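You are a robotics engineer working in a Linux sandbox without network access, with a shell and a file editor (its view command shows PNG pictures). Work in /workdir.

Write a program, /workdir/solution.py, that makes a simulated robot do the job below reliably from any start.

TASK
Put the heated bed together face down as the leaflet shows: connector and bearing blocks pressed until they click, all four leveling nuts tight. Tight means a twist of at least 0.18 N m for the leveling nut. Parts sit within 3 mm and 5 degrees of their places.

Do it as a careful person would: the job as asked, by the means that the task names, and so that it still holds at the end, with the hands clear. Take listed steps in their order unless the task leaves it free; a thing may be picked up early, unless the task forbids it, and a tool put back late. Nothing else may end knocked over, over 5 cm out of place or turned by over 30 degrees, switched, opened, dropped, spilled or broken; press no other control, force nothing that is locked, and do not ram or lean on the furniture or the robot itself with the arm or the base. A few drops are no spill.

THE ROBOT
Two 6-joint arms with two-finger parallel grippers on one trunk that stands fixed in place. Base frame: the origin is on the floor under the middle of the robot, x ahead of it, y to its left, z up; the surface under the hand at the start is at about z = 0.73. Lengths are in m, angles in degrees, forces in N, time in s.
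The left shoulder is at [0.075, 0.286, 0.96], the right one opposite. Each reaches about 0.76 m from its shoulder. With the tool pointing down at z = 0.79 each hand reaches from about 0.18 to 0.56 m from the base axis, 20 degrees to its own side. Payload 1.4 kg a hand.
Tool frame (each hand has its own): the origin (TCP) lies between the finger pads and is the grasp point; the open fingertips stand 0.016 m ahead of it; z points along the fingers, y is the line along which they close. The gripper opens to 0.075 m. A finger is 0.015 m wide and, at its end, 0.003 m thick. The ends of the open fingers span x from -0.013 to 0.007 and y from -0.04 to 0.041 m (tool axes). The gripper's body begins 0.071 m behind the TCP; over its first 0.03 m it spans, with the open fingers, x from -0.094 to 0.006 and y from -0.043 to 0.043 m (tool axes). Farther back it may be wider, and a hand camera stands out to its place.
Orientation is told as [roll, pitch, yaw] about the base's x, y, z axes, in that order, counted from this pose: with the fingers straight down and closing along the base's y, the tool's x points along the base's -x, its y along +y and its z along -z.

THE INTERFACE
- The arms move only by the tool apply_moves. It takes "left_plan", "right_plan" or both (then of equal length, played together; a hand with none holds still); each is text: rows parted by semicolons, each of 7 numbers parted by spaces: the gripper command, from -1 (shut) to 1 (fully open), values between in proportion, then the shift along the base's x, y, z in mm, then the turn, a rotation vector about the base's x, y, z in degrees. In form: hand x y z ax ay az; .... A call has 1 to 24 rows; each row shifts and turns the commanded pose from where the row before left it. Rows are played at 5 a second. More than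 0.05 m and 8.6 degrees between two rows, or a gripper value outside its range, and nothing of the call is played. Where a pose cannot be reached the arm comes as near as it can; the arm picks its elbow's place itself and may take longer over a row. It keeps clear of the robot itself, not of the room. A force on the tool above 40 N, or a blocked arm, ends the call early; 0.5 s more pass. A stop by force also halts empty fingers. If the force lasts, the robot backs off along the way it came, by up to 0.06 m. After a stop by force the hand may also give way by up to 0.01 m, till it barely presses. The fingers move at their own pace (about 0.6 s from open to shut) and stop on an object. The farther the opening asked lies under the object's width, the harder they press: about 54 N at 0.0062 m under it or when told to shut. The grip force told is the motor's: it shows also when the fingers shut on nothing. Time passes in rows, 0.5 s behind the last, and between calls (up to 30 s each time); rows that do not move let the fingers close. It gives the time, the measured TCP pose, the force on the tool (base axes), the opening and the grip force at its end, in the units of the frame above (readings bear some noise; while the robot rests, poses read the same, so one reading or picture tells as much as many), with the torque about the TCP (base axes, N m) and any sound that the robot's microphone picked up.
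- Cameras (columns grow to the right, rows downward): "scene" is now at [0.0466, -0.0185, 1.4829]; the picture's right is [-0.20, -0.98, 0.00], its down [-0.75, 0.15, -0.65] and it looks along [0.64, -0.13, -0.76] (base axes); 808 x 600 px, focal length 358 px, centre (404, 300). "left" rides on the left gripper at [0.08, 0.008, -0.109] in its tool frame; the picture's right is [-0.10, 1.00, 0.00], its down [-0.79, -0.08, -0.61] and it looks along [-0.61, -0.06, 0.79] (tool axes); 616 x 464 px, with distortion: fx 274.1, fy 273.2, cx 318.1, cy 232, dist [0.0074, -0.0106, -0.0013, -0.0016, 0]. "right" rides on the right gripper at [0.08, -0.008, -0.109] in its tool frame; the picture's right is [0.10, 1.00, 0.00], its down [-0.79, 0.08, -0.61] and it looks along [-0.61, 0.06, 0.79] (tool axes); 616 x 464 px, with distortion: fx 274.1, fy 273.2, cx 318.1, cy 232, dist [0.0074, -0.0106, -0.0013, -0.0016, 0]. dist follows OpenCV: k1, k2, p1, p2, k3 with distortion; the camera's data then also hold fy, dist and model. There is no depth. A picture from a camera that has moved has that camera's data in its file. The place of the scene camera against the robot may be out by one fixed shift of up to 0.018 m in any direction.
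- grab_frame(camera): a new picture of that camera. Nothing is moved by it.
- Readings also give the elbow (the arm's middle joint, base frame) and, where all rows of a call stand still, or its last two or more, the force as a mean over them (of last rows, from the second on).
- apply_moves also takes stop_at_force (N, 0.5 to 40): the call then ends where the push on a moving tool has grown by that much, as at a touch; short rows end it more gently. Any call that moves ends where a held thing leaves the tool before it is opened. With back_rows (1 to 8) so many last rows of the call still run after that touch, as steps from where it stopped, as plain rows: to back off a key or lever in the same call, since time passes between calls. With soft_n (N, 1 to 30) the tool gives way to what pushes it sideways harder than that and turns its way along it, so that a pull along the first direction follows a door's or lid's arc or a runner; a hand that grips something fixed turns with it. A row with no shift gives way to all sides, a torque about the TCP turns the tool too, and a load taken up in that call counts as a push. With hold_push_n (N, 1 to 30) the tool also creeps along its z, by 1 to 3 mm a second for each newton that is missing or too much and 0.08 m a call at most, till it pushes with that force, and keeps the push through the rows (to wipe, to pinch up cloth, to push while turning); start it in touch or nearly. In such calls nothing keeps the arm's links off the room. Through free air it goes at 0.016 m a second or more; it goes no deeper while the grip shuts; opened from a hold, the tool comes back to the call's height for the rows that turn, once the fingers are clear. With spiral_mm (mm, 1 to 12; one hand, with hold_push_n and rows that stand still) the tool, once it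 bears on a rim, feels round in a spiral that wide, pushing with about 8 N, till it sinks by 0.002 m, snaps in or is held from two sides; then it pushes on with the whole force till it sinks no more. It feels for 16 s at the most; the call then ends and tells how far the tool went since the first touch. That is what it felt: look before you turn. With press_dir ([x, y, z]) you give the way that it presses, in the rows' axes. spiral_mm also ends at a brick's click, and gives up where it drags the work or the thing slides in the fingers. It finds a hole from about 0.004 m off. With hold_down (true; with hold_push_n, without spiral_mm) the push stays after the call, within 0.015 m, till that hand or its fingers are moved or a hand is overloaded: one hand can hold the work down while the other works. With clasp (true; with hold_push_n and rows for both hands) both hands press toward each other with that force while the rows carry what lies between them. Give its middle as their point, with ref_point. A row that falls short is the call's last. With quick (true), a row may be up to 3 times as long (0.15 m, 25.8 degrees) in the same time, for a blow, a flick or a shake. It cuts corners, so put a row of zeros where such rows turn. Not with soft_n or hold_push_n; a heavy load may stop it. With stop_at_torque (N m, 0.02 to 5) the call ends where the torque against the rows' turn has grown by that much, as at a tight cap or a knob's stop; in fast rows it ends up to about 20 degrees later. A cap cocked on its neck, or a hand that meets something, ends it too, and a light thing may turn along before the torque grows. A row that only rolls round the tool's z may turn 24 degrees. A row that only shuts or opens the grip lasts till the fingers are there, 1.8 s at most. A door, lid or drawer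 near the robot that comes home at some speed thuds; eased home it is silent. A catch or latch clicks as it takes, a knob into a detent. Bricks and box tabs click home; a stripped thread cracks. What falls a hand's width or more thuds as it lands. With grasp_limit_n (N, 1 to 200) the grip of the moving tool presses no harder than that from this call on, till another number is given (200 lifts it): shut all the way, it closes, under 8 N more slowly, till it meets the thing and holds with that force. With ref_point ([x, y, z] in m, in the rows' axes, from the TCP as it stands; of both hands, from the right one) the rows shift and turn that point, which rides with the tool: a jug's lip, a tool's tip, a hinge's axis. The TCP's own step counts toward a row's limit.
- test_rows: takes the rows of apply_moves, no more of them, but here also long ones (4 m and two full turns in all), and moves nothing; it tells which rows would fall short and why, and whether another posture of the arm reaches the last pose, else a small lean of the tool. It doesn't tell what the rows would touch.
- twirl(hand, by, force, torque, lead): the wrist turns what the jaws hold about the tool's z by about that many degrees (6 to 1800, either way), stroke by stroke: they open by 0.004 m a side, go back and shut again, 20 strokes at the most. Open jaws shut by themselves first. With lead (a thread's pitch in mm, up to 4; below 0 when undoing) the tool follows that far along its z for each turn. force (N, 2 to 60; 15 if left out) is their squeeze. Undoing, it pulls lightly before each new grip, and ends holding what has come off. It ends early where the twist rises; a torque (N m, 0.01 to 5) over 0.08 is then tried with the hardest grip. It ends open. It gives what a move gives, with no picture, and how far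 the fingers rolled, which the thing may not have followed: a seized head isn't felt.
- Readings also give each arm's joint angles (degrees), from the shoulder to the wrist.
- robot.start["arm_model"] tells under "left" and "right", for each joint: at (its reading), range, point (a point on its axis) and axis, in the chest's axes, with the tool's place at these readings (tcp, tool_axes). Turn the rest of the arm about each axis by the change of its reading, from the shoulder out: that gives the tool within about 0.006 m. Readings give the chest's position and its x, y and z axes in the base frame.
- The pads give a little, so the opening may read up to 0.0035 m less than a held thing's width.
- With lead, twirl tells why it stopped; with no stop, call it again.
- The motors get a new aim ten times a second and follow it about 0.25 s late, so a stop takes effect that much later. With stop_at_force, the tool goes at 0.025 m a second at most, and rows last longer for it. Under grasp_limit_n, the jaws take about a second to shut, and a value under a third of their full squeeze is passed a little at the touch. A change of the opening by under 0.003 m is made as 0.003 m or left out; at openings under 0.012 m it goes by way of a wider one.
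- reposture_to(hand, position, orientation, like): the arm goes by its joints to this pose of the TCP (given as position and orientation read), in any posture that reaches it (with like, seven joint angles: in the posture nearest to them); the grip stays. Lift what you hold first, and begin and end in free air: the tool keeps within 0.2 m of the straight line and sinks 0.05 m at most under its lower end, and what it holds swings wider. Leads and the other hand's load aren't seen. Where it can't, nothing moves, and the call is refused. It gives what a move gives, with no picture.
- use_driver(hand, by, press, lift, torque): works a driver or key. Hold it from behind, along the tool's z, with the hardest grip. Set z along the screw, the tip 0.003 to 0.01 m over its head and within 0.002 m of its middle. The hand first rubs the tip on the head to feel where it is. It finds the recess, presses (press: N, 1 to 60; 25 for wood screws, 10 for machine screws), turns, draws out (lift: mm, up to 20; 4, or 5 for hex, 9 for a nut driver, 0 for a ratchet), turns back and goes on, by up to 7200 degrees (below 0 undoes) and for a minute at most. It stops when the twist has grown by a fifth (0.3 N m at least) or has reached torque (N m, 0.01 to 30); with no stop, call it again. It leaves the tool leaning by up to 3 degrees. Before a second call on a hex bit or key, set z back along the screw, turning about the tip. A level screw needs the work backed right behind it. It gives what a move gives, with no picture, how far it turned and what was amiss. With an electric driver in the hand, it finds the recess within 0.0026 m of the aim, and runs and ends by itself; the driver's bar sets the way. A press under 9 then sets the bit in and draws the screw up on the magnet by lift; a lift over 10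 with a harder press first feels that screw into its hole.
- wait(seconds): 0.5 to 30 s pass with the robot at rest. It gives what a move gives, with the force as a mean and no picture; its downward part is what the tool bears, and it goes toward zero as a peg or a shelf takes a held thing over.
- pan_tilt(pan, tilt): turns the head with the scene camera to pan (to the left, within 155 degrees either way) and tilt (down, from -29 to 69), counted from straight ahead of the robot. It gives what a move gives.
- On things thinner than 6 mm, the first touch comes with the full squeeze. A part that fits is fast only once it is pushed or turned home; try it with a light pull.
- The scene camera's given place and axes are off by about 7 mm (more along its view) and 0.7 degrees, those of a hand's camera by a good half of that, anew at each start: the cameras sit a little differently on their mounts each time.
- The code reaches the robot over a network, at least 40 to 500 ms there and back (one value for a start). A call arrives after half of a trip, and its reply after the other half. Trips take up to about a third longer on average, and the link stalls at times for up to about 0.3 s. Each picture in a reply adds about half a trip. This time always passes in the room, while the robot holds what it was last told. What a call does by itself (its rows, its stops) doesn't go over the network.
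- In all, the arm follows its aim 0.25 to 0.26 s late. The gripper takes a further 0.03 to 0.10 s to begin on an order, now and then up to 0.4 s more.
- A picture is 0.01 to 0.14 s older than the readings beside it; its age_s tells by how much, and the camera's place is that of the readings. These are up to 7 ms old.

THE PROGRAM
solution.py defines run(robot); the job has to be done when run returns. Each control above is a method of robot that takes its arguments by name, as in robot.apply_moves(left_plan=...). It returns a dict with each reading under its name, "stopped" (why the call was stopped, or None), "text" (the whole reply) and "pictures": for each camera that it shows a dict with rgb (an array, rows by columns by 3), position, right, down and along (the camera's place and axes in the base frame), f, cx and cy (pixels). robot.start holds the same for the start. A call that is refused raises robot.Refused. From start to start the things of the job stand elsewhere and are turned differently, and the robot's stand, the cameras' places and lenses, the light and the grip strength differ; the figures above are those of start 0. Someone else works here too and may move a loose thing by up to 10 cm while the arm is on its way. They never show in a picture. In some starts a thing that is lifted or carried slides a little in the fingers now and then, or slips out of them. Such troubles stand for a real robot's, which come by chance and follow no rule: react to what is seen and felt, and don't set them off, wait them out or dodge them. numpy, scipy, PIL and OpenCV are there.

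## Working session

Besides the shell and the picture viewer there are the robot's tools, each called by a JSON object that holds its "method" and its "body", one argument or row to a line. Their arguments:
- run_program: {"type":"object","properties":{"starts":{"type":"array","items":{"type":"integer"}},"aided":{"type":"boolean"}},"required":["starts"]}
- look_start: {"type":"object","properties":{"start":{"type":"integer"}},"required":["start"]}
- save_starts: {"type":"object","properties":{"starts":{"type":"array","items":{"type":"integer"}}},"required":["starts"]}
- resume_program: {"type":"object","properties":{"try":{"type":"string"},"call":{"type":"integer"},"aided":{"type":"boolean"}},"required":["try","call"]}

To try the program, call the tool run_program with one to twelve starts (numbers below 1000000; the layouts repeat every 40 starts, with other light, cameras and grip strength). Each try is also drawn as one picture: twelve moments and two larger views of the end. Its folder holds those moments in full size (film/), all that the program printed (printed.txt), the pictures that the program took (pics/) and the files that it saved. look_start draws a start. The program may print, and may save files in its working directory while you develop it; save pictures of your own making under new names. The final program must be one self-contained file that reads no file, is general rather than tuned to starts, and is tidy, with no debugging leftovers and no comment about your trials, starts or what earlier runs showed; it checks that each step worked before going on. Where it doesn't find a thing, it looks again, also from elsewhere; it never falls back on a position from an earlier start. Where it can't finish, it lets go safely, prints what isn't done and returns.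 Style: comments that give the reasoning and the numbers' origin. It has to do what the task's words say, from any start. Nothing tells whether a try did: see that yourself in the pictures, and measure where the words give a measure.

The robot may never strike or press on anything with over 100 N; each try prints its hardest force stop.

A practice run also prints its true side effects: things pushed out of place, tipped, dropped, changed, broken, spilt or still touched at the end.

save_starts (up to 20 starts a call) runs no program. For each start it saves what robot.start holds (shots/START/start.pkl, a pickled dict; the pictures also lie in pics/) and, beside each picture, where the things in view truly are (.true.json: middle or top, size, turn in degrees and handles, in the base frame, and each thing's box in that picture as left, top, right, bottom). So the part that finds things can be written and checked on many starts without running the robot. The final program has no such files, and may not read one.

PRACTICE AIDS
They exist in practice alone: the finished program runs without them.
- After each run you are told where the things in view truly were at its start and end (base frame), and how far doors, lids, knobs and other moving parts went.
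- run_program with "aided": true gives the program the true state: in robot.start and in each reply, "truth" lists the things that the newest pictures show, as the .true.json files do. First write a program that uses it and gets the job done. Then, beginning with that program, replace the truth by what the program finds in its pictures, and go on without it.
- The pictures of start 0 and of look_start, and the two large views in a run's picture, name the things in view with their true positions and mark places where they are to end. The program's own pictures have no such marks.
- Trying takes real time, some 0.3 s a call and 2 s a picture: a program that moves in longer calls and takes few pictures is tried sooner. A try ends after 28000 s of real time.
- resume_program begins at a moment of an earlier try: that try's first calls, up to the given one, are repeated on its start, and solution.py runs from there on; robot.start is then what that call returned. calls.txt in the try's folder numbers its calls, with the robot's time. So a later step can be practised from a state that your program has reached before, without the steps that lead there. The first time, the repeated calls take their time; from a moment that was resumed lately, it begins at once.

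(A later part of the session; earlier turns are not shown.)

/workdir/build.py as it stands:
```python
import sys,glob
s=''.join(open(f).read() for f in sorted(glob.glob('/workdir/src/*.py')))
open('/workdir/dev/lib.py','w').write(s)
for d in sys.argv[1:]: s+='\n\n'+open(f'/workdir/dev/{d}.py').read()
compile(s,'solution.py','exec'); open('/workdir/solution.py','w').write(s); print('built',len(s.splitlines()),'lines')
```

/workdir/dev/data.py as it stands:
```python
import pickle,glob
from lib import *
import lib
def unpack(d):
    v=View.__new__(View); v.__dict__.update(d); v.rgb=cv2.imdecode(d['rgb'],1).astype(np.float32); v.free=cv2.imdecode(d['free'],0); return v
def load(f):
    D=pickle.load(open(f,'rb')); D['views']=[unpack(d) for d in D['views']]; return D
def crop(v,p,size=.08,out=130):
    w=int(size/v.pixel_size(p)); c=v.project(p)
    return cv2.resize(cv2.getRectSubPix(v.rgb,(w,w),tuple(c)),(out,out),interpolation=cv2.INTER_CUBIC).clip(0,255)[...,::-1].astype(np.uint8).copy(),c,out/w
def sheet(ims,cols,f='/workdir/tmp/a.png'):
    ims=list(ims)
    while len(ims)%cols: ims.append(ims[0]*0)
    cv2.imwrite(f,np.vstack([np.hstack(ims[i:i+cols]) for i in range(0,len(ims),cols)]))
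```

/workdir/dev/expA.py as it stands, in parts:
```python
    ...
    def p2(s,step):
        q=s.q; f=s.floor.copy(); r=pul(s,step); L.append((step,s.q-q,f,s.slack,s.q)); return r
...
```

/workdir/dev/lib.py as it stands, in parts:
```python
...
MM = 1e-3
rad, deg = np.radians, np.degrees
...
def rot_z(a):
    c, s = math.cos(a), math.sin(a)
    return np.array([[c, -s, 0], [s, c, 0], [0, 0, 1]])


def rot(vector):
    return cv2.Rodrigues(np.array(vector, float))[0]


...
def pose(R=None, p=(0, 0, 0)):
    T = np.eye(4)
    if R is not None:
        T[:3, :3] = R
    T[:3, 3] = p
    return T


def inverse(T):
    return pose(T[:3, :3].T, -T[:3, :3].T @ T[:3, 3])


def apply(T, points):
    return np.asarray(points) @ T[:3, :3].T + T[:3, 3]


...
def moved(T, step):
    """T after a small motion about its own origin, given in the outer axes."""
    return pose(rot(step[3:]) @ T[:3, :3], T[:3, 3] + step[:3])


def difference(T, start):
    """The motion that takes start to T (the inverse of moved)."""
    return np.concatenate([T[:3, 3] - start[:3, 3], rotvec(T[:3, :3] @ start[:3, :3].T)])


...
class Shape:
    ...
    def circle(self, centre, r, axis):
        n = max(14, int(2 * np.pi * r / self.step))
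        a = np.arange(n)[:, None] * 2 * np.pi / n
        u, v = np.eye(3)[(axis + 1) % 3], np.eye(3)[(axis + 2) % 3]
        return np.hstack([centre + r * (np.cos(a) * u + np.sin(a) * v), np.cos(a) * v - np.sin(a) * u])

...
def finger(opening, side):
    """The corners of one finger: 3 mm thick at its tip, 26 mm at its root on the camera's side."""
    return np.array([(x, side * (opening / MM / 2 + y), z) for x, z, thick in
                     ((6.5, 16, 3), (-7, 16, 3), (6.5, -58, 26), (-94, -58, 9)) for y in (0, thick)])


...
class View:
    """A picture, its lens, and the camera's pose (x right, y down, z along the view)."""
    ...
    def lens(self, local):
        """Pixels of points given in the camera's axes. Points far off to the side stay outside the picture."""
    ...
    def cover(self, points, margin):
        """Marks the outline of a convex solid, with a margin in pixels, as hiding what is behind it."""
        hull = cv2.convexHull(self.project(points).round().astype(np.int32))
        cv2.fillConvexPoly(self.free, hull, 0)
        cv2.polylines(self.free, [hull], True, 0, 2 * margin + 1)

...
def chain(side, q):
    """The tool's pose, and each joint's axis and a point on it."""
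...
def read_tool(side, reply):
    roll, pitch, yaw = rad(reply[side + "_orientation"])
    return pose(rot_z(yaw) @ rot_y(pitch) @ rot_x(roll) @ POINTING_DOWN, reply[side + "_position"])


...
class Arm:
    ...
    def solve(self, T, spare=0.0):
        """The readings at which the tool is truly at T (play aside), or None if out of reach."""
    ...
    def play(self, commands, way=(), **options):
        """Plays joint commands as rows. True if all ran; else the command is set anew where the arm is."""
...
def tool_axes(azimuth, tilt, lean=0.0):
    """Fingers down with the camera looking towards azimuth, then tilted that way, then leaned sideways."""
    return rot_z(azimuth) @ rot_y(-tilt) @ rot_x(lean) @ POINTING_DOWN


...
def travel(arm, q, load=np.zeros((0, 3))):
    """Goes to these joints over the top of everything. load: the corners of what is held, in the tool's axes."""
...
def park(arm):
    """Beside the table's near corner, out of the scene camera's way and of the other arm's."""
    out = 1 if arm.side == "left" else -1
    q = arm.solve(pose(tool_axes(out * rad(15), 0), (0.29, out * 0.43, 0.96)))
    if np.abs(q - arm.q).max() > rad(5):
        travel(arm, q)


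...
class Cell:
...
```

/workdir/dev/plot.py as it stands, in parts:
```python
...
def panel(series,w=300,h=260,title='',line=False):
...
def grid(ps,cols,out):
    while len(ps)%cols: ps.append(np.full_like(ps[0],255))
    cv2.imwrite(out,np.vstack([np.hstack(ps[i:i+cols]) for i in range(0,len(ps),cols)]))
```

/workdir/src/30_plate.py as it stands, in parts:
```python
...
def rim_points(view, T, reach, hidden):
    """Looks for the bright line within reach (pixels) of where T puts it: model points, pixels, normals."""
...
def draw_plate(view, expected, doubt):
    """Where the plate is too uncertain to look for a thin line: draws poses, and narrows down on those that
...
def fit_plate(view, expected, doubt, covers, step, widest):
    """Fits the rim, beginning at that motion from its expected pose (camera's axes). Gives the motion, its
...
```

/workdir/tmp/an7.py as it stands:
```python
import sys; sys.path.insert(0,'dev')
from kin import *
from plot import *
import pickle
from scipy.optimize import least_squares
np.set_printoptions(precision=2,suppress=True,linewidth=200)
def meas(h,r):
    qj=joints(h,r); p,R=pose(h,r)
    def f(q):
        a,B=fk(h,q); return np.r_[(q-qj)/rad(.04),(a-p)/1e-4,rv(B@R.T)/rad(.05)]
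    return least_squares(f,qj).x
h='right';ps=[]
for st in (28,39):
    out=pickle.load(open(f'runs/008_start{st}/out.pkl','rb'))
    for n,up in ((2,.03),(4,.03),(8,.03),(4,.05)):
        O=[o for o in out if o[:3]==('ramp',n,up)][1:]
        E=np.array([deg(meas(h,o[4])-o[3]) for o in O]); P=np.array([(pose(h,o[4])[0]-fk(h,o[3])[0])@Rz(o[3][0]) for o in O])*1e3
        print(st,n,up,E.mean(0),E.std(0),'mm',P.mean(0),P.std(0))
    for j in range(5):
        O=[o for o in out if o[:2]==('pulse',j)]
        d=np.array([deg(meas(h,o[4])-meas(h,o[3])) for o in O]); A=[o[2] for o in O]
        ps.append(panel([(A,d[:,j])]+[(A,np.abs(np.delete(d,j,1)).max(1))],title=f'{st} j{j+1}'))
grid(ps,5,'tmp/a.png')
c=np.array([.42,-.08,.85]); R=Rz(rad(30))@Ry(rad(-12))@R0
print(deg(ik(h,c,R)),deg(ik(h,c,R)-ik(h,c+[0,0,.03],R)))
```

View /workdir/tmp/a.png

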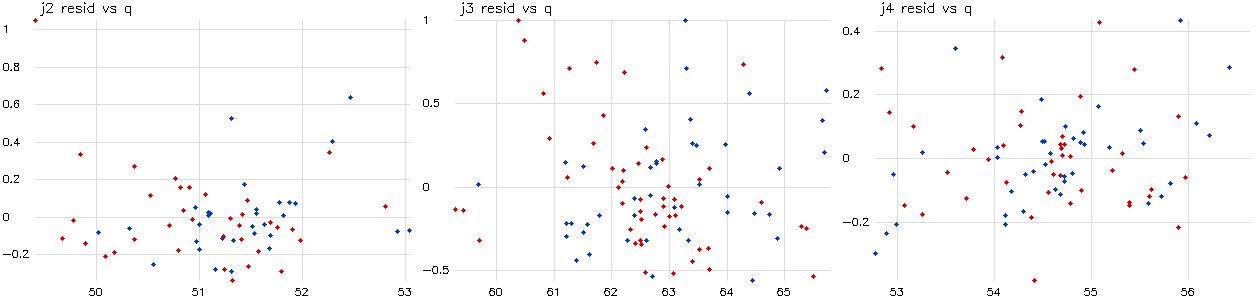

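```bash
cd /workdir; grep apply_moves runs/010_start28/calls.txt | awk '{d=$2-p; p=$2; printf "%.1f ", d}' | cut -c300-700; echo; cat > dev/expB.py <<'EOF'
import pickle,time,os
def run(robot):
    c=Cell(robot); park(c.arms['left']); a=c.arms['right']; rng=np.random.default_rng(0); L=[]
    T=pose(tool_axes(rad(30),rad(12)),(.45,-.03,.85)); q0=a.solve(T); travel(a,q0); a.play([a.q]*2)
    lo=np.array([.6,2,1.1,.8,.7,.8]); hi=np.array([1.8,3.6,3.2,2.2,2.2,2.5])
    def do(mode,js,shape,scale=1):
        q=a.q; A=np.zeros(6)
        for j in js: A[j]=rad(rng.uniform(lo[j],hi[j]))*scale*(1 if rng.random()<.5+deg(q0[j]-q[j])*.4 else -1)
        t=a.reply['time']; a.play([q+A*s for s in shape]); L.append((mode,A,a.q-q,q,a.reply['time']-t,difference(read_tool('right',a.reply),chain('right',q)[0])))
    for k in range(45):
        for j in (1,2,3): do(0,[j],(0,1,0))
        do(1,[1,3],(0,1,0))
        for j in (1,2,3): do(2,[j],(0,1,-.5,0))
    pickle.dump(L,open('pulses.pkl','wb'))
EOF
python3 build.py expB
```

```text
 1.2 1.5 1.4 1.1 1.2 1.2 1.2 1.1 1.3 1.2 1.2 1.3 1.2 1.1 1.2 1.2 1.1 1.2 1.2 1.4 1.2 1.1 1.2 1.2 1.2 1.1 1.2 1.3 1.2 1.2 1.3 1.4 1.2 1.2 1.1 1.6 1.3 1.2 1.2 1.2 1.1 1.2 1.2 1.1 1.2 1.3 1.2 1.2 1.2 1.1 1.2 1.2 1.1 1.8 1.6 1.1 1.2 1.2 1.1 1.2 1.2 1.3 1.2 1.1 1.2 1.7 1.4 1.2 1.2 1.3 1.2 1.2 1.2 1.1 1.2 1.3 1.2 1.2 1.1 1.2 1.2 1.2 1.2 1.3 1.2 1.2 1.2 1.2 1.2 1.2 1.1 1.4 1.1 1.2 1.2 1.2 1.1 1.2 1.2 

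built 923 lines
```

{"method": "run_program", "body": {
  "starts": [28],
  "aided": true
}}

```text
start 28: the program ran to its end; ended at 403 s after 318 calls; force stops 0; side effects: none; picture: runs/011_start28/film.png
truly, at the start (base frame, m): heated bed plate middle [0.455, 0.0, 0.76], turned -90.0 degrees; strain relief middle [0.394, 0.14, 0.748], turned 113.0 degrees; tall bed spacer middle [0.296, 0.284, 0.751], turned 153.0 degrees; tall bed spacer middle [0.451, 0.105, 0.751], turned -2.0 degrees; short bed spacer middle [0.206, 0.263, 0.736], turned 88.0 degrees; tall bed spacer middle [0.354, 0.254, 0.751], turned 108.0 degrees; bed carriage middle [0.502, 0.215, 0.756], turned -90.0 degrees; heater connector middle [0.368, 0.22, 0.748], turned 38.0 degrees; linear bearing block middle [0.538, -0.137, 0.754], turned -133.0 degrees; linear bearing block middle [0.346, -0.319, 0.754], turned 57.0 degrees; leveling nut middle [0.305, -0.002, 0.748], turned 50.0 degrees; leveling nut middle [0.5, -0.219, 0.748], turned 46.0 degrees; leveling nut middle [0.372, -0.167, 0.748], turned -50.0 degrees; leveling nut middle [0.531, -0.316, 0.748], turned 143.0 degrees; orange cloth middle [0.428, 0.516, 0.748], its own corners [[0.534, 0.539, 0.731], [0.427, 0.546, 0.731], [0.362, 0.446, 0.744], [0.47, 0.571, 0.732]], 25% lying open; green work board middle [0.44, 0.0, 0.74], turned -90.0 degrees
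truly, at the end (base frame, m): heated bed plate middle [0.455, 0.0, 0.76], turned -90.0 degrees; strain relief middle [0.394, 0.14, 0.748], turned 113.0 degrees; tall bed spacer middle [0.296, 0.284, 0.751], turned 153.0 degrees; tall bed spacer middle [0.451, 0.105, 0.751], turned -2.0 degrees; short bed spacer middle [0.206, 0.263, 0.736], turned 88.0 degrees; tall bed spacer middle [0.354, 0.254, 0.751], turned 108.0 degrees; bed carriage middle [0.502, 0.215, 0.756], turned -90.0 degrees; heater connector middle [0.368, 0.22, 0.748], turned 38.0 degrees; linear bearing block middle [0.538, -0.137, 0.754], turned -133.0 degrees; linear bearing block middle [0.346, -0.319, 0.754], turned 57.0 degrees; leveling nut middle [0.305, -0.002, 0.748], turned 50.0 degrees; leveling nut middle [0.5, -0.219, 0.748], turned 46.0 degrees; leveling nut middle [0.372, -0.167, 0.748], turned -50.0 degrees; green work board middle [0.44, 0.0, 0.74], turned -90.0 degrees; orange cloth middle [0.428, 0.516, 0.748], its own corners [[0.534, 0.539, 0.731], [0.427, 0.546, 0.731], [0.362, 0.446, 0.744], [0.47, 0.571, 0.732]], 25% lying open; heated bed leaflet middle [0.727, -0.036, 0.863], turned -93.0 degrees
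```

```bash
cd /workdir; cat > tmp/t7.py <<'EOF'
import sys,pickle; sys.path.insert(0,'dev')
from lib import *
from plot import *
L=pickle.load(open(sys.argv[1],'rb'))
M=np.array([l[0] for l in L]); A=deg([l[1] for l in L]); D=deg([l[2] for l in L]); T=np.array([l[4] for l in L])
ps=[]
for m in sorted(set(M)):
  for j in range(6):
    k=(M==m)&(A[:,j]!=0)
    if k.any(): ps.append(panel([(np.abs(A[kk,j]),(D[:,j]*np.sign(A[:,j]))[kk]) for kk in(k&(A[:,j]>0),k&(A[:,j]<0))],w=330,h=260,title=f'mode{m} j{j+1}'))
  print(m,np.unique(T[M==m].round(1),return_counts=True))
grid(ps,4,'tmp/a.png')
EOF
python3 tmp/t7.py runs/011_start28/pulses.pkl
```

```text
0 (array([1.1, 1.2, 1.3]), array([33, 99,  3]))
1 (array([1.1, 1.2, 1.4]), array([14, 29,  2]))
2 (array([1.3, 1.4, 1.5, 1.6]), array([37, 91,  5,  2]))
```

View /workdir/tmp/a.png

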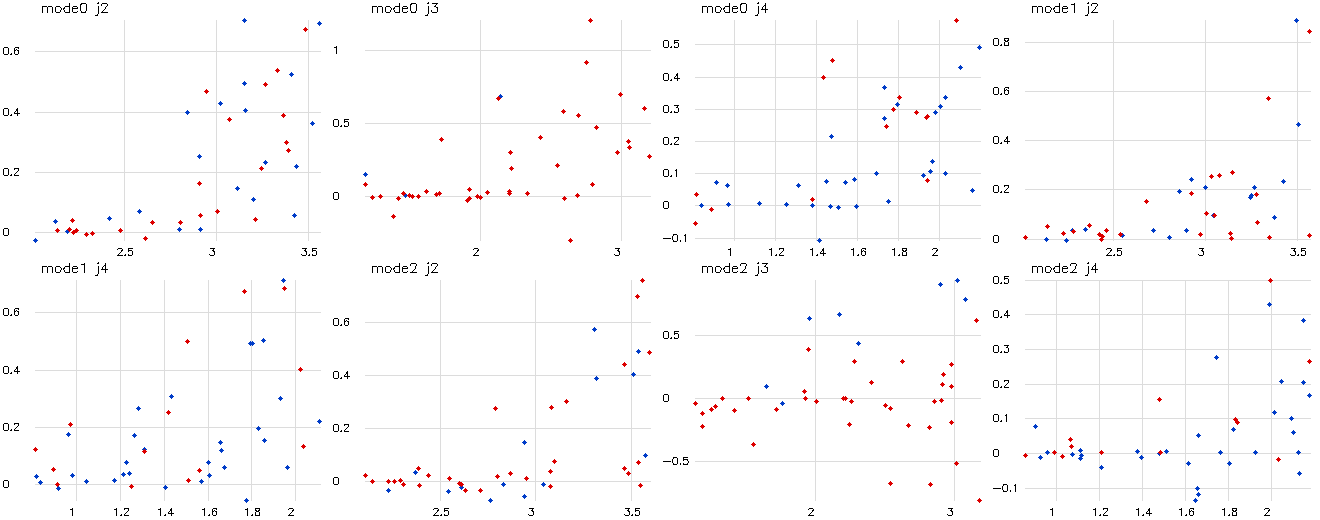

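```bash
cd /workdir
cat > dev/expB.py <<'EOF'
import pickle,time,os
def run(robot):
    c=Cell(robot); park(c.arms['left']); a=c.arms['right']; rng=np.random.default_rng(0); L=[]
    T=pose(tool_axes(rad(30),rad(12)),(.45,-.03,.85)); q0=a.solve(T); travel(a,q0); a.play([a.q]*2)
    P=rad([.2,1.2,.7,.6,.4,.4])
    R={0:([0,1.6,.9,.7],[0,2.9,2.2,1.8]),1:([0,1.7,1,.8],[0,3.1,2.4,1.9]),2:([0,1.8,1,.8],[0,3.3,2.6,2]),3:([0,1.4,.8,.6],[0,2.6,2,1.6])}
    def do(mode,js):
        q=a.q; A=np.zeros(6); lo,hi=R[mode]
        for j in js: A[j]=rad(rng.uniform(lo[j],hi[j]))*(1 if rng.random()<.5+deg(q0[j]-q[j])*.2 else -1)
        p=P*np.sign(A); z=0*A
        shape={0:(z,A,A,z),1:(p,p,A,p,z),2:(p,p,A,z),3:(A/2,A,A,A,z)}[mode]
        t=a.reply['time']; a.play([q+s for s in shape]); L.append((mode,A,a.q-q,q,a.reply['time']-t))
    for k in range(36):
        for m in range(4):
            for j in (1,2,3): do(m,[j])
    pickle.dump(L,open('pulses.pkl','wb'))
EOF
python3 build.py expB
```

```text
built 925 lines
```

{"method": "run_program", "body": {
  "starts": [28],
  "aided": true
}}

```text
start 28: the program ran to its end; ended at 644 s after 435 calls; force stops 0; side effects: none; picture: runs/012_start28/film.png
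truly, at the start (base frame, m): heated bed plate middle [0.455, 0.0, 0.76], turned -90.0 degrees; strain relief middle [0.394, 0.14, 0.748], turned 113.0 degrees; tall bed spacer middle [0.296, 0.284, 0.751], turned 153.0 degrees; tall bed spacer middle [0.451, 0.105, 0.751], turned -2.0 degrees; short bed spacer middle [0.206, 0.263, 0.736], turned 88.0 degrees; tall bed spacer middle [0.354, 0.254, 0.751], turned 108.0 degrees; bed carriage middle [0.502, 0.215, 0.756], turned -90.0 degrees; heater connector middle [0.368, 0.22, 0.748], turned 38.0 degrees; linear bearing block middle [0.538, -0.137, 0.754], turned -133.0 degrees; linear bearing block middle [0.346, -0.319, 0.754], turned 57.0 degrees; leveling nut middle [0.305, -0.002, 0.748], turned 50.0 degrees; leveling nut middle [0.5, -0.219, 0.748], turned 46.0 degrees; leveling nut middle [0.372, -0.167, 0.748], turned -50.0 degrees; leveling nut middle [0.531, -0.316, 0.748], turned 143.0 degrees; orange cloth middle [0.428, 0.516, 0.748], its own corners [[0.534, 0.539, 0.731], [0.427, 0.546, 0.731], [0.362, 0.446, 0.744], [0.47, 0.571, 0.732]], 25% lying open; green work board middle [0.44, 0.0, 0.74], turned -90.0 degrees
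truly, at the end (base frame, m): heated bed plate middle [0.455, 0.0, 0.76], turned -90.0 degrees; strain relief middle [0.394, 0.14, 0.748], turned 113.0 degrees; tall bed spacer middle [0.296, 0.284, 0.751], turned 153.0 degrees; tall bed spacer middle [0.451, 0.105, 0.751], turned -2.0 degrees; short bed spacer middle [0.206, 0.263, 0.736], turned 88.0 degrees; tall bed spacer middle [0.354, 0.254, 0.751], turned 108.0 degrees; bed carriage middle [0.502, 0.215, 0.756], turned -90.0 degrees; heater connector middle [0.368, 0.22, 0.748], turned 38.0 degrees; linear bearing block middle [0.538, -0.137, 0.754], turned -133.0 degrees; linear bearing block middle [0.346, -0.319, 0.754], turned 57.0 degrees; leveling nut middle [0.305, -0.002, 0.748], turned 50.0 degrees; leveling nut middle [0.5, -0.219, 0.748], turned 46.0 degrees; leveling nut middle [0.372, -0.167, 0.748], turned -50.0 degrees; green work board middle [0.44, 0.0, 0.74], turned -90.0 degrees; orange cloth middle [0.428, 0.516, 0.748], its own corners [[0.534, 0.539, 0.731], [0.427, 0.546, 0.731], [0.362, 0.446, 0.744], [0.47, 0.571, 0.732]], 25% lying open; heated bed leaflet middle [0.727, -0.036, 0.863], turned -93.0 degrees
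```

```bash
cd /workdir; sed -i 's/grid(ps,4,/grid(ps,6,/; s/w=330,h=260/w=300,h=260/' tmp/t7.py; cat >> tmp/t7.py <<'EOF'
np.set_printoptions(precision=2,suppress=True)
for m in sorted(set(M)):
  for j in (1,2,3):
    k=(M==m)&(A[:,j]!=0); print(m,j+1,'others rms',np.sqrt((D[k]**2).mean(0)),'mean',D[k].mean(0))
EOF
python3 tmp/t7.py $(ls -d runs/*_start28 | tail -1)/pulses.pkl
```

```text
0 (array([1.3, 1.4, 1.5, 1.6]), array([31, 74,  2,  1]))
1 (array([1.5, 1.6, 1.7, 1.8]), array([24, 79,  3,  2]))
2 (array([1.3, 1.4, 1.5]), array([32, 74,  2]))
3 (array([1.5, 1.6, 1.7, 1.8, 1.9, 2. ]), array([29, 73,  3,  1,  1,  1]))
0 2 others rms [0.04 0.5  0.07 0.06 0.03 0.02] mean [ 0.    0.    0.   -0.01  0.    0.  ]
0 3 others rms [0.04 0.04 0.62 0.07 0.03 0.02] mean [-0.01  0.02  0.02  0.   -0.   -0.01]
0 4 others rms [0.04 0.03 0.1  0.41 0.04 0.02] mean [-0.   -0.   -0.   -0.05  0.01  0.01]
1 2 others rms [0.04 0.36 0.04 0.06 0.03 0.02] mean [ 0.    0.02  0.   -0.01 -0.01 -0.  ]
1 3 others rms [0.04 0.03 0.42 0.08 0.03 0.02] mean [-0.01  0.01 -0.05  0.    0.01  0.  ]
1 4 others rms [0.05 0.02 0.08 0.35 0.03 0.01] mean [ 0.01  0.   -0.   -0.02 -0.01 -0.  ]
2 2 others rms [0.04 0.38 0.06 0.06 0.03 0.03] mean [ 0.01  0.06 -0.   -0.01  0.   -0.01]
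2 3 others rms [0.04 0.03 0.53 0.05 0.03 0.02] mean [-0.01  0.01  0.13 -0.01 -0.    0.  ]
2 4 others rms [0.03 0.02 0.11 0.34 0.03 0.03] mean [-0.    0.   -0.03 -0.02 -0.    0.  ]
3 2 others rms [0.04 0.24 0.03 0.03 0.03 0.02] mean [-0.   -0.11 -0.01  0.    0.   -0.  ]
3 3 others rms [0.04 0.02 0.64 0.04 0.03 0.02] mean [ 0.01  0.01  0.02 -0.01 -0.   -0.  ]
3 4 others rms [0.04 0.02 0.15 0.39 0.03 0.02] mean [ 0.01 -0.   -0.01  0.09  0.01  0.  ]
```

View /workdir/tmp/a.png

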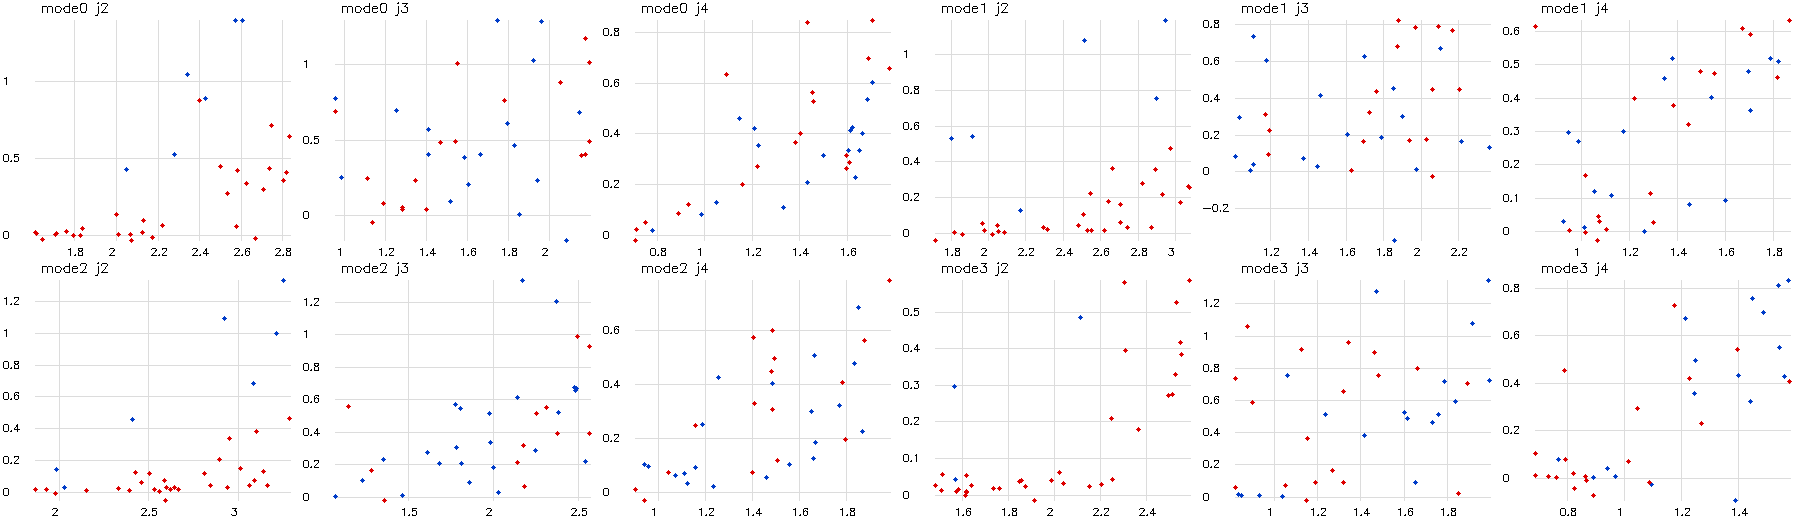

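```bash
cd /workdir; cat > tmp/t8.py <<'EOF'
import sys,pickle; sys.path.insert(0,'dev')
from lib import *
from plot import *
np.set_printoptions(precision=2,suppress=True,linewidth=200)
L=pickle.load(open('runs/012_start28/pulses.pkl','rb'))+[(l[0]+4,)+l[1:] for l in pickle.load(open('runs/011_start28/pulses.pkl','rb')) if l[0]<2]
M=np.array([l[0] for l in L]); A=deg([l[1] for l in L]); D=deg([l[2] for l in L]); Q=deg([l[3] for l in L])
ps=[];p2=[];p3=[]
for j in (1,2,3):
    k=(A[:,j]!=0); s=np.sign(A[k,j]); a=np.abs(A[k,j]); d=D[k,j]*s; q=Q[k,j]; m=M[k]
    X=np.c_[a,s,np.array([m==i for i in range(6)]).T]; r=d-X@np.linalg.lstsq(X,d,rcond=None)[0]
    Ns=np.arange(20,1200,2.); sd=[]
    for N in Ns:
        Y=np.c_[X,s*np.sin(rad(q)*N),s*np.cos(rad(q)*N),np.sin(rad(q)*N),np.cos(rad(q)*N)]; sd.append(np.std(d-Y@np.linalg.lstsq(Y,d,rcond=None)[0]))
    N=Ns[np.argmin(sd)]; print(j+1,r.std(),min(sd),N,360/N)
    ps.append(panel([(Ns,sd)],w=560,h=200,title=f'j{j+1} sd vs N')); p2.append(panel([(q[s>0],r[s>0]),(q[s<0],r[s<0])],w=560,h=260,title='resid vs q'))
    p3.append(panel([(q[s>0],d[s>0]),(q[s<0],-d[s<0])],w=560,h=260,title='dq vs q'))
cv2.imwrite('tmp/a.png',np.vstack([np.hstack(ps),np.hstack(p2),np.hstack(p3)]))
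EOF
python3 tmp/t8.py
```

```text
2 0.20420080976667127 0.17261872161038957 102.0 3.5294117647058822
3 0.30976051051788045 0.29421436111375443 22.0 16.363636363636363
4 0.17285980521573435 0.168606995252723 20.0 18.0
```

View /workdir/tmp/a.png

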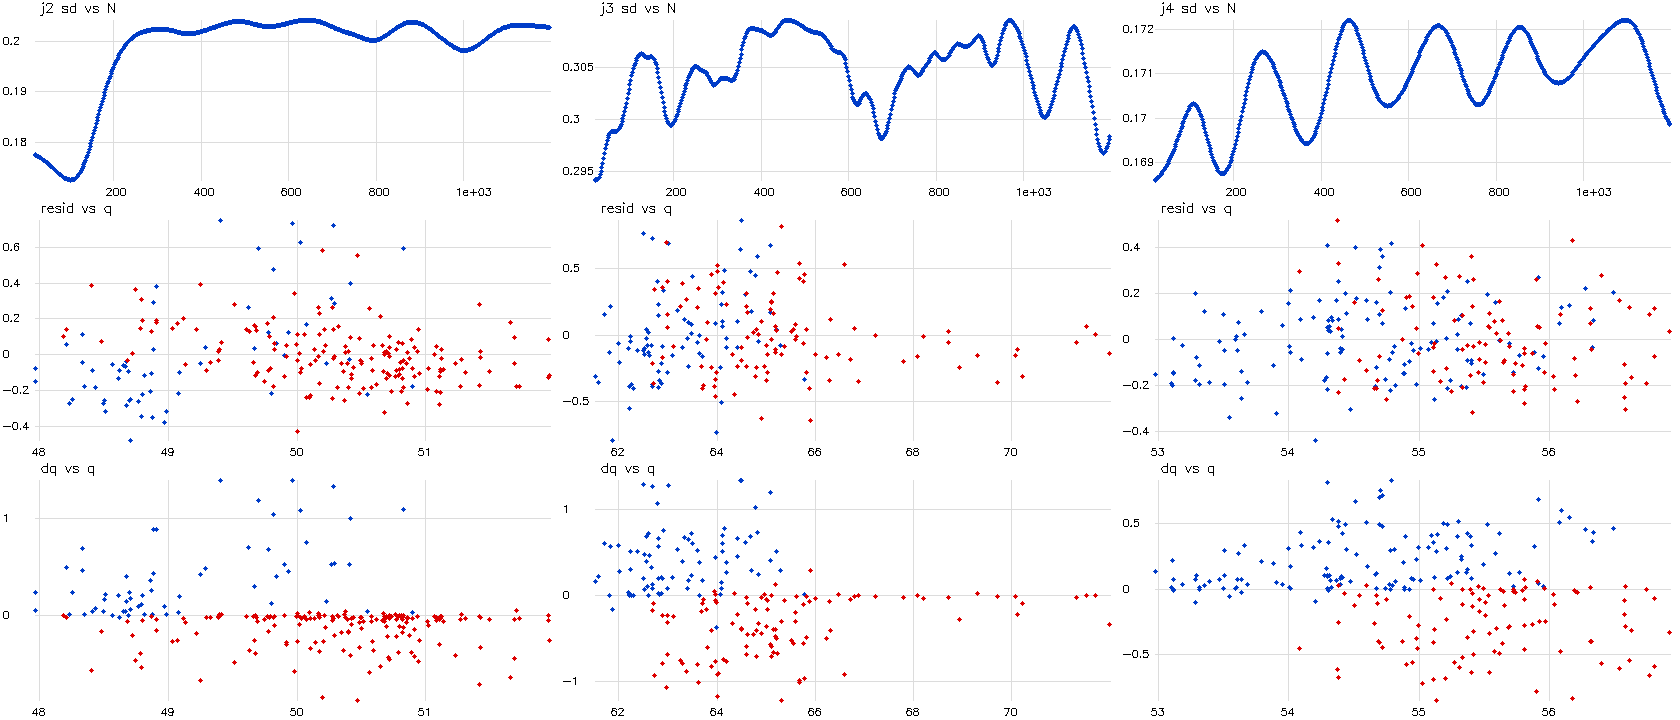

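```bash
cd /workdir; cat > tmp/t9.py <<'EOF'
import sys,pickle; sys.path.insert(0,'dev')
from lib import *
from plot import *
np.set_printoptions(precision=2,suppress=True,linewidth=200)
L=pickle.load(open('runs/012_start28/pulses.pkl','rb'))
M=np.array([l[0] for l in L]); A=deg([l[1] for l in L]); D=deg([l[2] for l in L]); Q=deg([l[3] for l in L])
ps=[]
for j in (1,2,3):
    i=np.flatnonzero(A[:,j]!=0); s=np.sign(A[i,j]); a=np.abs(A[i,j]); d=D[i,j]*s; m=M[i]
    X=np.c_[a,s,np.array([m==k for k in range(4)]).T]; f=lambda Y:(np.linalg.lstsq(Y,d,rcond=None)[0],np.std(d-Y@np.linalg.lstsq(Y,d,rcond=None)[0]))
    k,sd=f(X); r=(d-X@k); print(j+1,k,sd.round(3),'autocorr signed',[np.corrcoef((r*s)[l:],(r*s)[:-l])[0,1].round(2) for l in(1,2,3)],'unsigned',[np.corrcoef(r[l:],r[:-l])[0,1].round(2) for l in(1,2,3)])
    for name,Z in dict(prevA=[s*np.roll(A[i,j],l) for l in(1,2,3)],prevD=[s*np.roll(D[i,j],l) for l in(1,2,3)],absprev=[np.abs(np.roll(D[i,j],l)) for l in(1,2)],nb=[s*D[i-l,jj] for l in(1,2) for jj in(1,2,3)],nbA=[s*A[i-l,jj] for l in(1,2) for jj in(1,2,3) if (A[i-l,jj]!=0).any()]).items():
        k,sd=f(np.c_[X,np.array(Z).T]); print('   ',name,k[6:],sd.round(3))
    ps.append(panel([(i,r*s)],w=1500,h=180,line=True,title=f'j{j+1} signed resid'))
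grid(ps,1,'tmp/a.png')
i=np.flatnonzero(A[:,2]!=0)[:40]; print(' '.join(f'm{M[k]} {A[k,2]:+.1f}>{D[k,2]:+.2f};' for k in i))
EOF
python3 tmp/t9.py
```

```text
2 [ 0.4   0.29 -0.39 -0.57 -0.68 -0.4 ] 0.172 autocorr signed [np.float64(0.04), np.float64(0.02), np.float64(0.05)] unsigned [np.float64(0.05), np.float64(-0.02), np.float64(-0.05)]
    prevA [ 0.   -0.01  0.  ] 0.17
    prevD [ 0.01 -0.05  0.04] 0.17
    absprev [0.02 0.  ] 0.172
    nb [ 0.52 -0.   -0.02 -0.04 -0.   -0.16] 0.171
    nbA [-0. -0.] 0.172
3 [ 0.32 -0.01 -0.03 -0.22 -0.22  0.08] 0.324 autocorr signed [np.float64(0.12), np.float64(0.19), np.float64(0.13)] unsigned [np.float64(-0.05), np.float64(-0.07), np.float64(0.02)]
    prevA [-0.04 -0.03 -0.02] 0.312
    prevD [-0.06 -0.01  0.  ] 0.323
    absprev [-0.07 -0.06] 0.323
    nb [ 0.06  1.32 -0.86  0.05  0.44  0.04] 0.303
    nbA [0.01 0.05] 0.315
4 [ 0.53 -0.02 -0.37 -0.43 -0.49 -0.33] 0.177 autocorr signed [np.float64(0.03), np.float64(0.12), np.float64(-0.02)] unsigned [np.float64(-0.03), np.float64(-0.04), np.float64(-0.02)]
    prevA [-0.   -0.   -0.01] 0.176
    prevD [ 0.    0.01 -0.05] 0.176
    absprev [-0.05 -0.02] 0.177
    nb [ 0.7  -0.03  0.46 -0.02 -0.31  0.14] 0.171
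    nbA [0.01 0.01] 0.176
m0 +1.0>+0.78; m1 -1.8>-0.44; m2 +2.2>+1.34; m3 +0.8>+0.02; m0 -2.2>-0.49; m1 -1.2>-0.09; m2 -2.5>-0.99; m3 -1.3>-0.16; m0 +1.9>+1.03; m1 -1.6>-0.01; m2 -1.1>-0.56; m3 +1.2>+0.51; m0 -1.5>-1.01; m1 -2.1>-0.44; m2 -2.1>-0.22; m3 -0.8>-0.74; m0 -2.1>-0.88; m1 +1.4>+0.07; m2 +2.0>+0.34; m3 +1.9>+1.08; m0 -2.2>-0.40; m1 +1.2>+0.61; m2 +1.5>+0.01; m3 -1.5>-0.90; m0 -1.0>-0.69; m1 +1.1>+0.04; m2 +2.4>+0.52; m3 +1.7>+0.47; m0 -1.3>-0.23; m1 -1.9>-0.17; m2 +1.2>+0.10; m3 +1.5>+1.27; m0 -2.2>-1.17; m1 +1.4>+0.03; m2 +2.5>+0.22; m3 -0.9>-1.06; m0 +2.1>-0.16; m1 +2.2>+0.16; m2 +2.1>+0.61; m3 +1.0>+0.01;
```

```bash
cd /workdir; python3 tmp/an7.py
```

```text
28 2 0.03 [-0.13 -0.78 -0.78  0.96  0.48 -0.3 ] [0.12 0.21 0.35 0.31 0.16 0.22] mm [1.67 0.64 8.74] [0.99 0.55 1.96]
28 4 0.03 [-0.06 -0.89 -0.76  0.88  0.19 -0.14] [0.16 0.16 0.33 0.25 0.19 0.41] mm [2.19 0.24 9.45] [0.74 1.42 1.15]
28 8 0.03 [-0.1  -0.78 -0.68  0.74  0.25  0.02] [0.14 0.26 0.17 0.16 0.19 0.24] mm [ 2.07 -0.05  8.32] [0.56 1.44 1.94]
28 4 0.05 [-0.01 -1.25 -0.47  0.75  0.21  0.07] [0.16 0.13 0.23 0.17 0.17 0.27] mm [ 1.69  0.48 10.73] [0.5  1.6  0.44]
39 2 0.03 [-0.04 -0.86 -0.86  1.1   0.22 -0.4 ] [0.13 0.23 0.24 0.2  0.14 0.22] mm [1.66 0.64 9.6 ] [0.81 0.69 2.12]
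39 4 0.03 [-0.05 -0.98 -0.84  1.08  0.14 -0.21] [0.19 0.2  0.24 0.22 0.19 0.36] mm [ 1.93  0.18 10.36] [0.55 1.46 1.2 ]
39 8 0.03 [-0.02 -0.85 -0.66  0.95  0.17 -0.09] [0.15 0.25 0.14 0.11 0.18 0.23] mm [1.19 0.41 8.68] [0.63 1.63 2.12]
39 4 0.05 [ 0.09 -1.17 -0.89  1.25  0.04  0.01] [0.15 0.09 0.16 0.2  0.16 0.25] mm [ 1.76  0.79 11.96] [0.33 1.53 0.41]
[31.4  36.08 85.97 45.95 -0.29 -1.37] [ 0.    1.83  4.1  -5.92  0.    0.  ]
```

View /workdir/tmp/a.png

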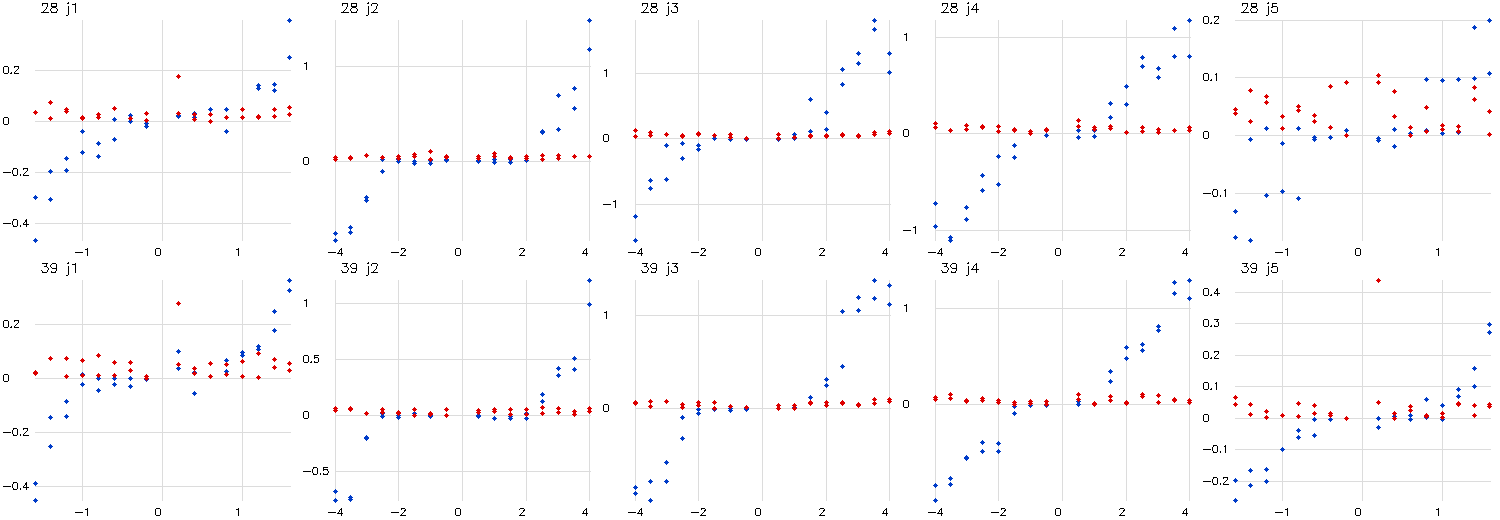

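```bash
cd /workdir
cat > tmp/t10.py <<'EOF'
import sys,json; sys.path.insert(0,'dev')
from data import *
np.set_printoptions(precision=2,suppress=True,linewidth=200)
ims=[]
for f in sorted(glob.glob('runs/010_start28/pics/*right.png'))[-3:]:
    j=json.load(open(f[:-3]+'json')); j['rgb']=cv2.imread(f)[...,::-1]; v=View(j)
    tool=v.pose@inverse(pose(rot([-.5338,-.4838,1.415]),(.08,-.008,-.109)))
    for s in(1,-1): v.cover(apply(tool,finger(.075,s)*MM),14)
    v.cover(apply(tool,np.array(list(itertools.product((-94, 8), (-45, 45), (-58, -75)))) * MM), 6)
    E=inverse(v.pose)@pose(rot_z(rad(-90)),(.455,0,.748)); doubt=np.diag([.01**2]*3+[.04**2]*3)
    st,cov,share,agree=fit_plate(v,E,doubt,[],draw_plate(v,E,doubt),10); T=moved(E,st)
    X,px,n,vis=rim_points(v,T,2,np.zeros(192,bool)); r=((v.lens(apply(T,X))-px)*n).sum(1); print(share,agree,vis); print(r[::3])
    im=cv2.resize(j['rgb'][...,::-1],None,fx=2,fy=2,interpolation=cv2.INTER_CUBIC)
    for u,g in zip(px,r): cv2.circle(im,tuple((u*2+.5).round().astype(int)),1,(0,255,255) if abs(g)<.5 else (0,0,255),-1)
sheet([im[:700]],1)
EOF
python3 tmp/t10.py
```

```text
0.9285714285714286 143 154
[-0.04 -0.01  0.12  0.04  0.03 -0.04 -0.09 -0.04  0.03  0.06 -0.05 -0.04  0.08 -0.02 -0.05 -0.04  0.02  0.   -0.    1.07  0.84  0.1  -0.02 -0.03  0.07 -0.14  0.08  0.14  0.02  0.1  -0.06  0.13  0.02
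 -0.02 -0.6   0.02 -0.02  0.2  -0.06  0.02 -0.04 -0.02  0.04 -0.12 -0.03  0.    0.12 -0.05  0.07  0.09 -0.06]
0.9411764705882353 144 153
[-0.04  0.02 -0.01 -0.07 -0.03 -0.19  0.03 -0.07  0.07  0.05  0.03  0.09  0.12  0.05 -0.13  0.17 -0.   -0.02 -0.08  0.76  1.02  0.07 -0.01 -0.03 -0.02  0.1   0.01  0.15 -0.01 -0.04 -0.08 -0.    0.18
  0.11  0.21 -0.05  0.08  0.03  0.03  0.02 -0.02  0.08 -0.03  0.12 -0.11  0.03 -0.17  0.02  0.03  0.07 -0.12]
0.9407894736842105 143 152
[ 0.04 -0.05  0.06 -0.07  0.08  0.14 -0.12  0.08 -0.05  0.06  0.11  0.    0.03  0.02  0.13  0.13  0.01  0.04  0.01  0.91  0.85 -0.08 -0.02 -0.1   0.02  0.07 -0.02 -0.06 -0.02 -0.06  0.06 -0.04  0.05
  0.03 -0.09  0.03  0.13 -0.11  0.01  0.06 -0.17 -0.07  0.2  -0.16  0.14  0.01 -0.03 -0.01  0.06  0.  ]
```

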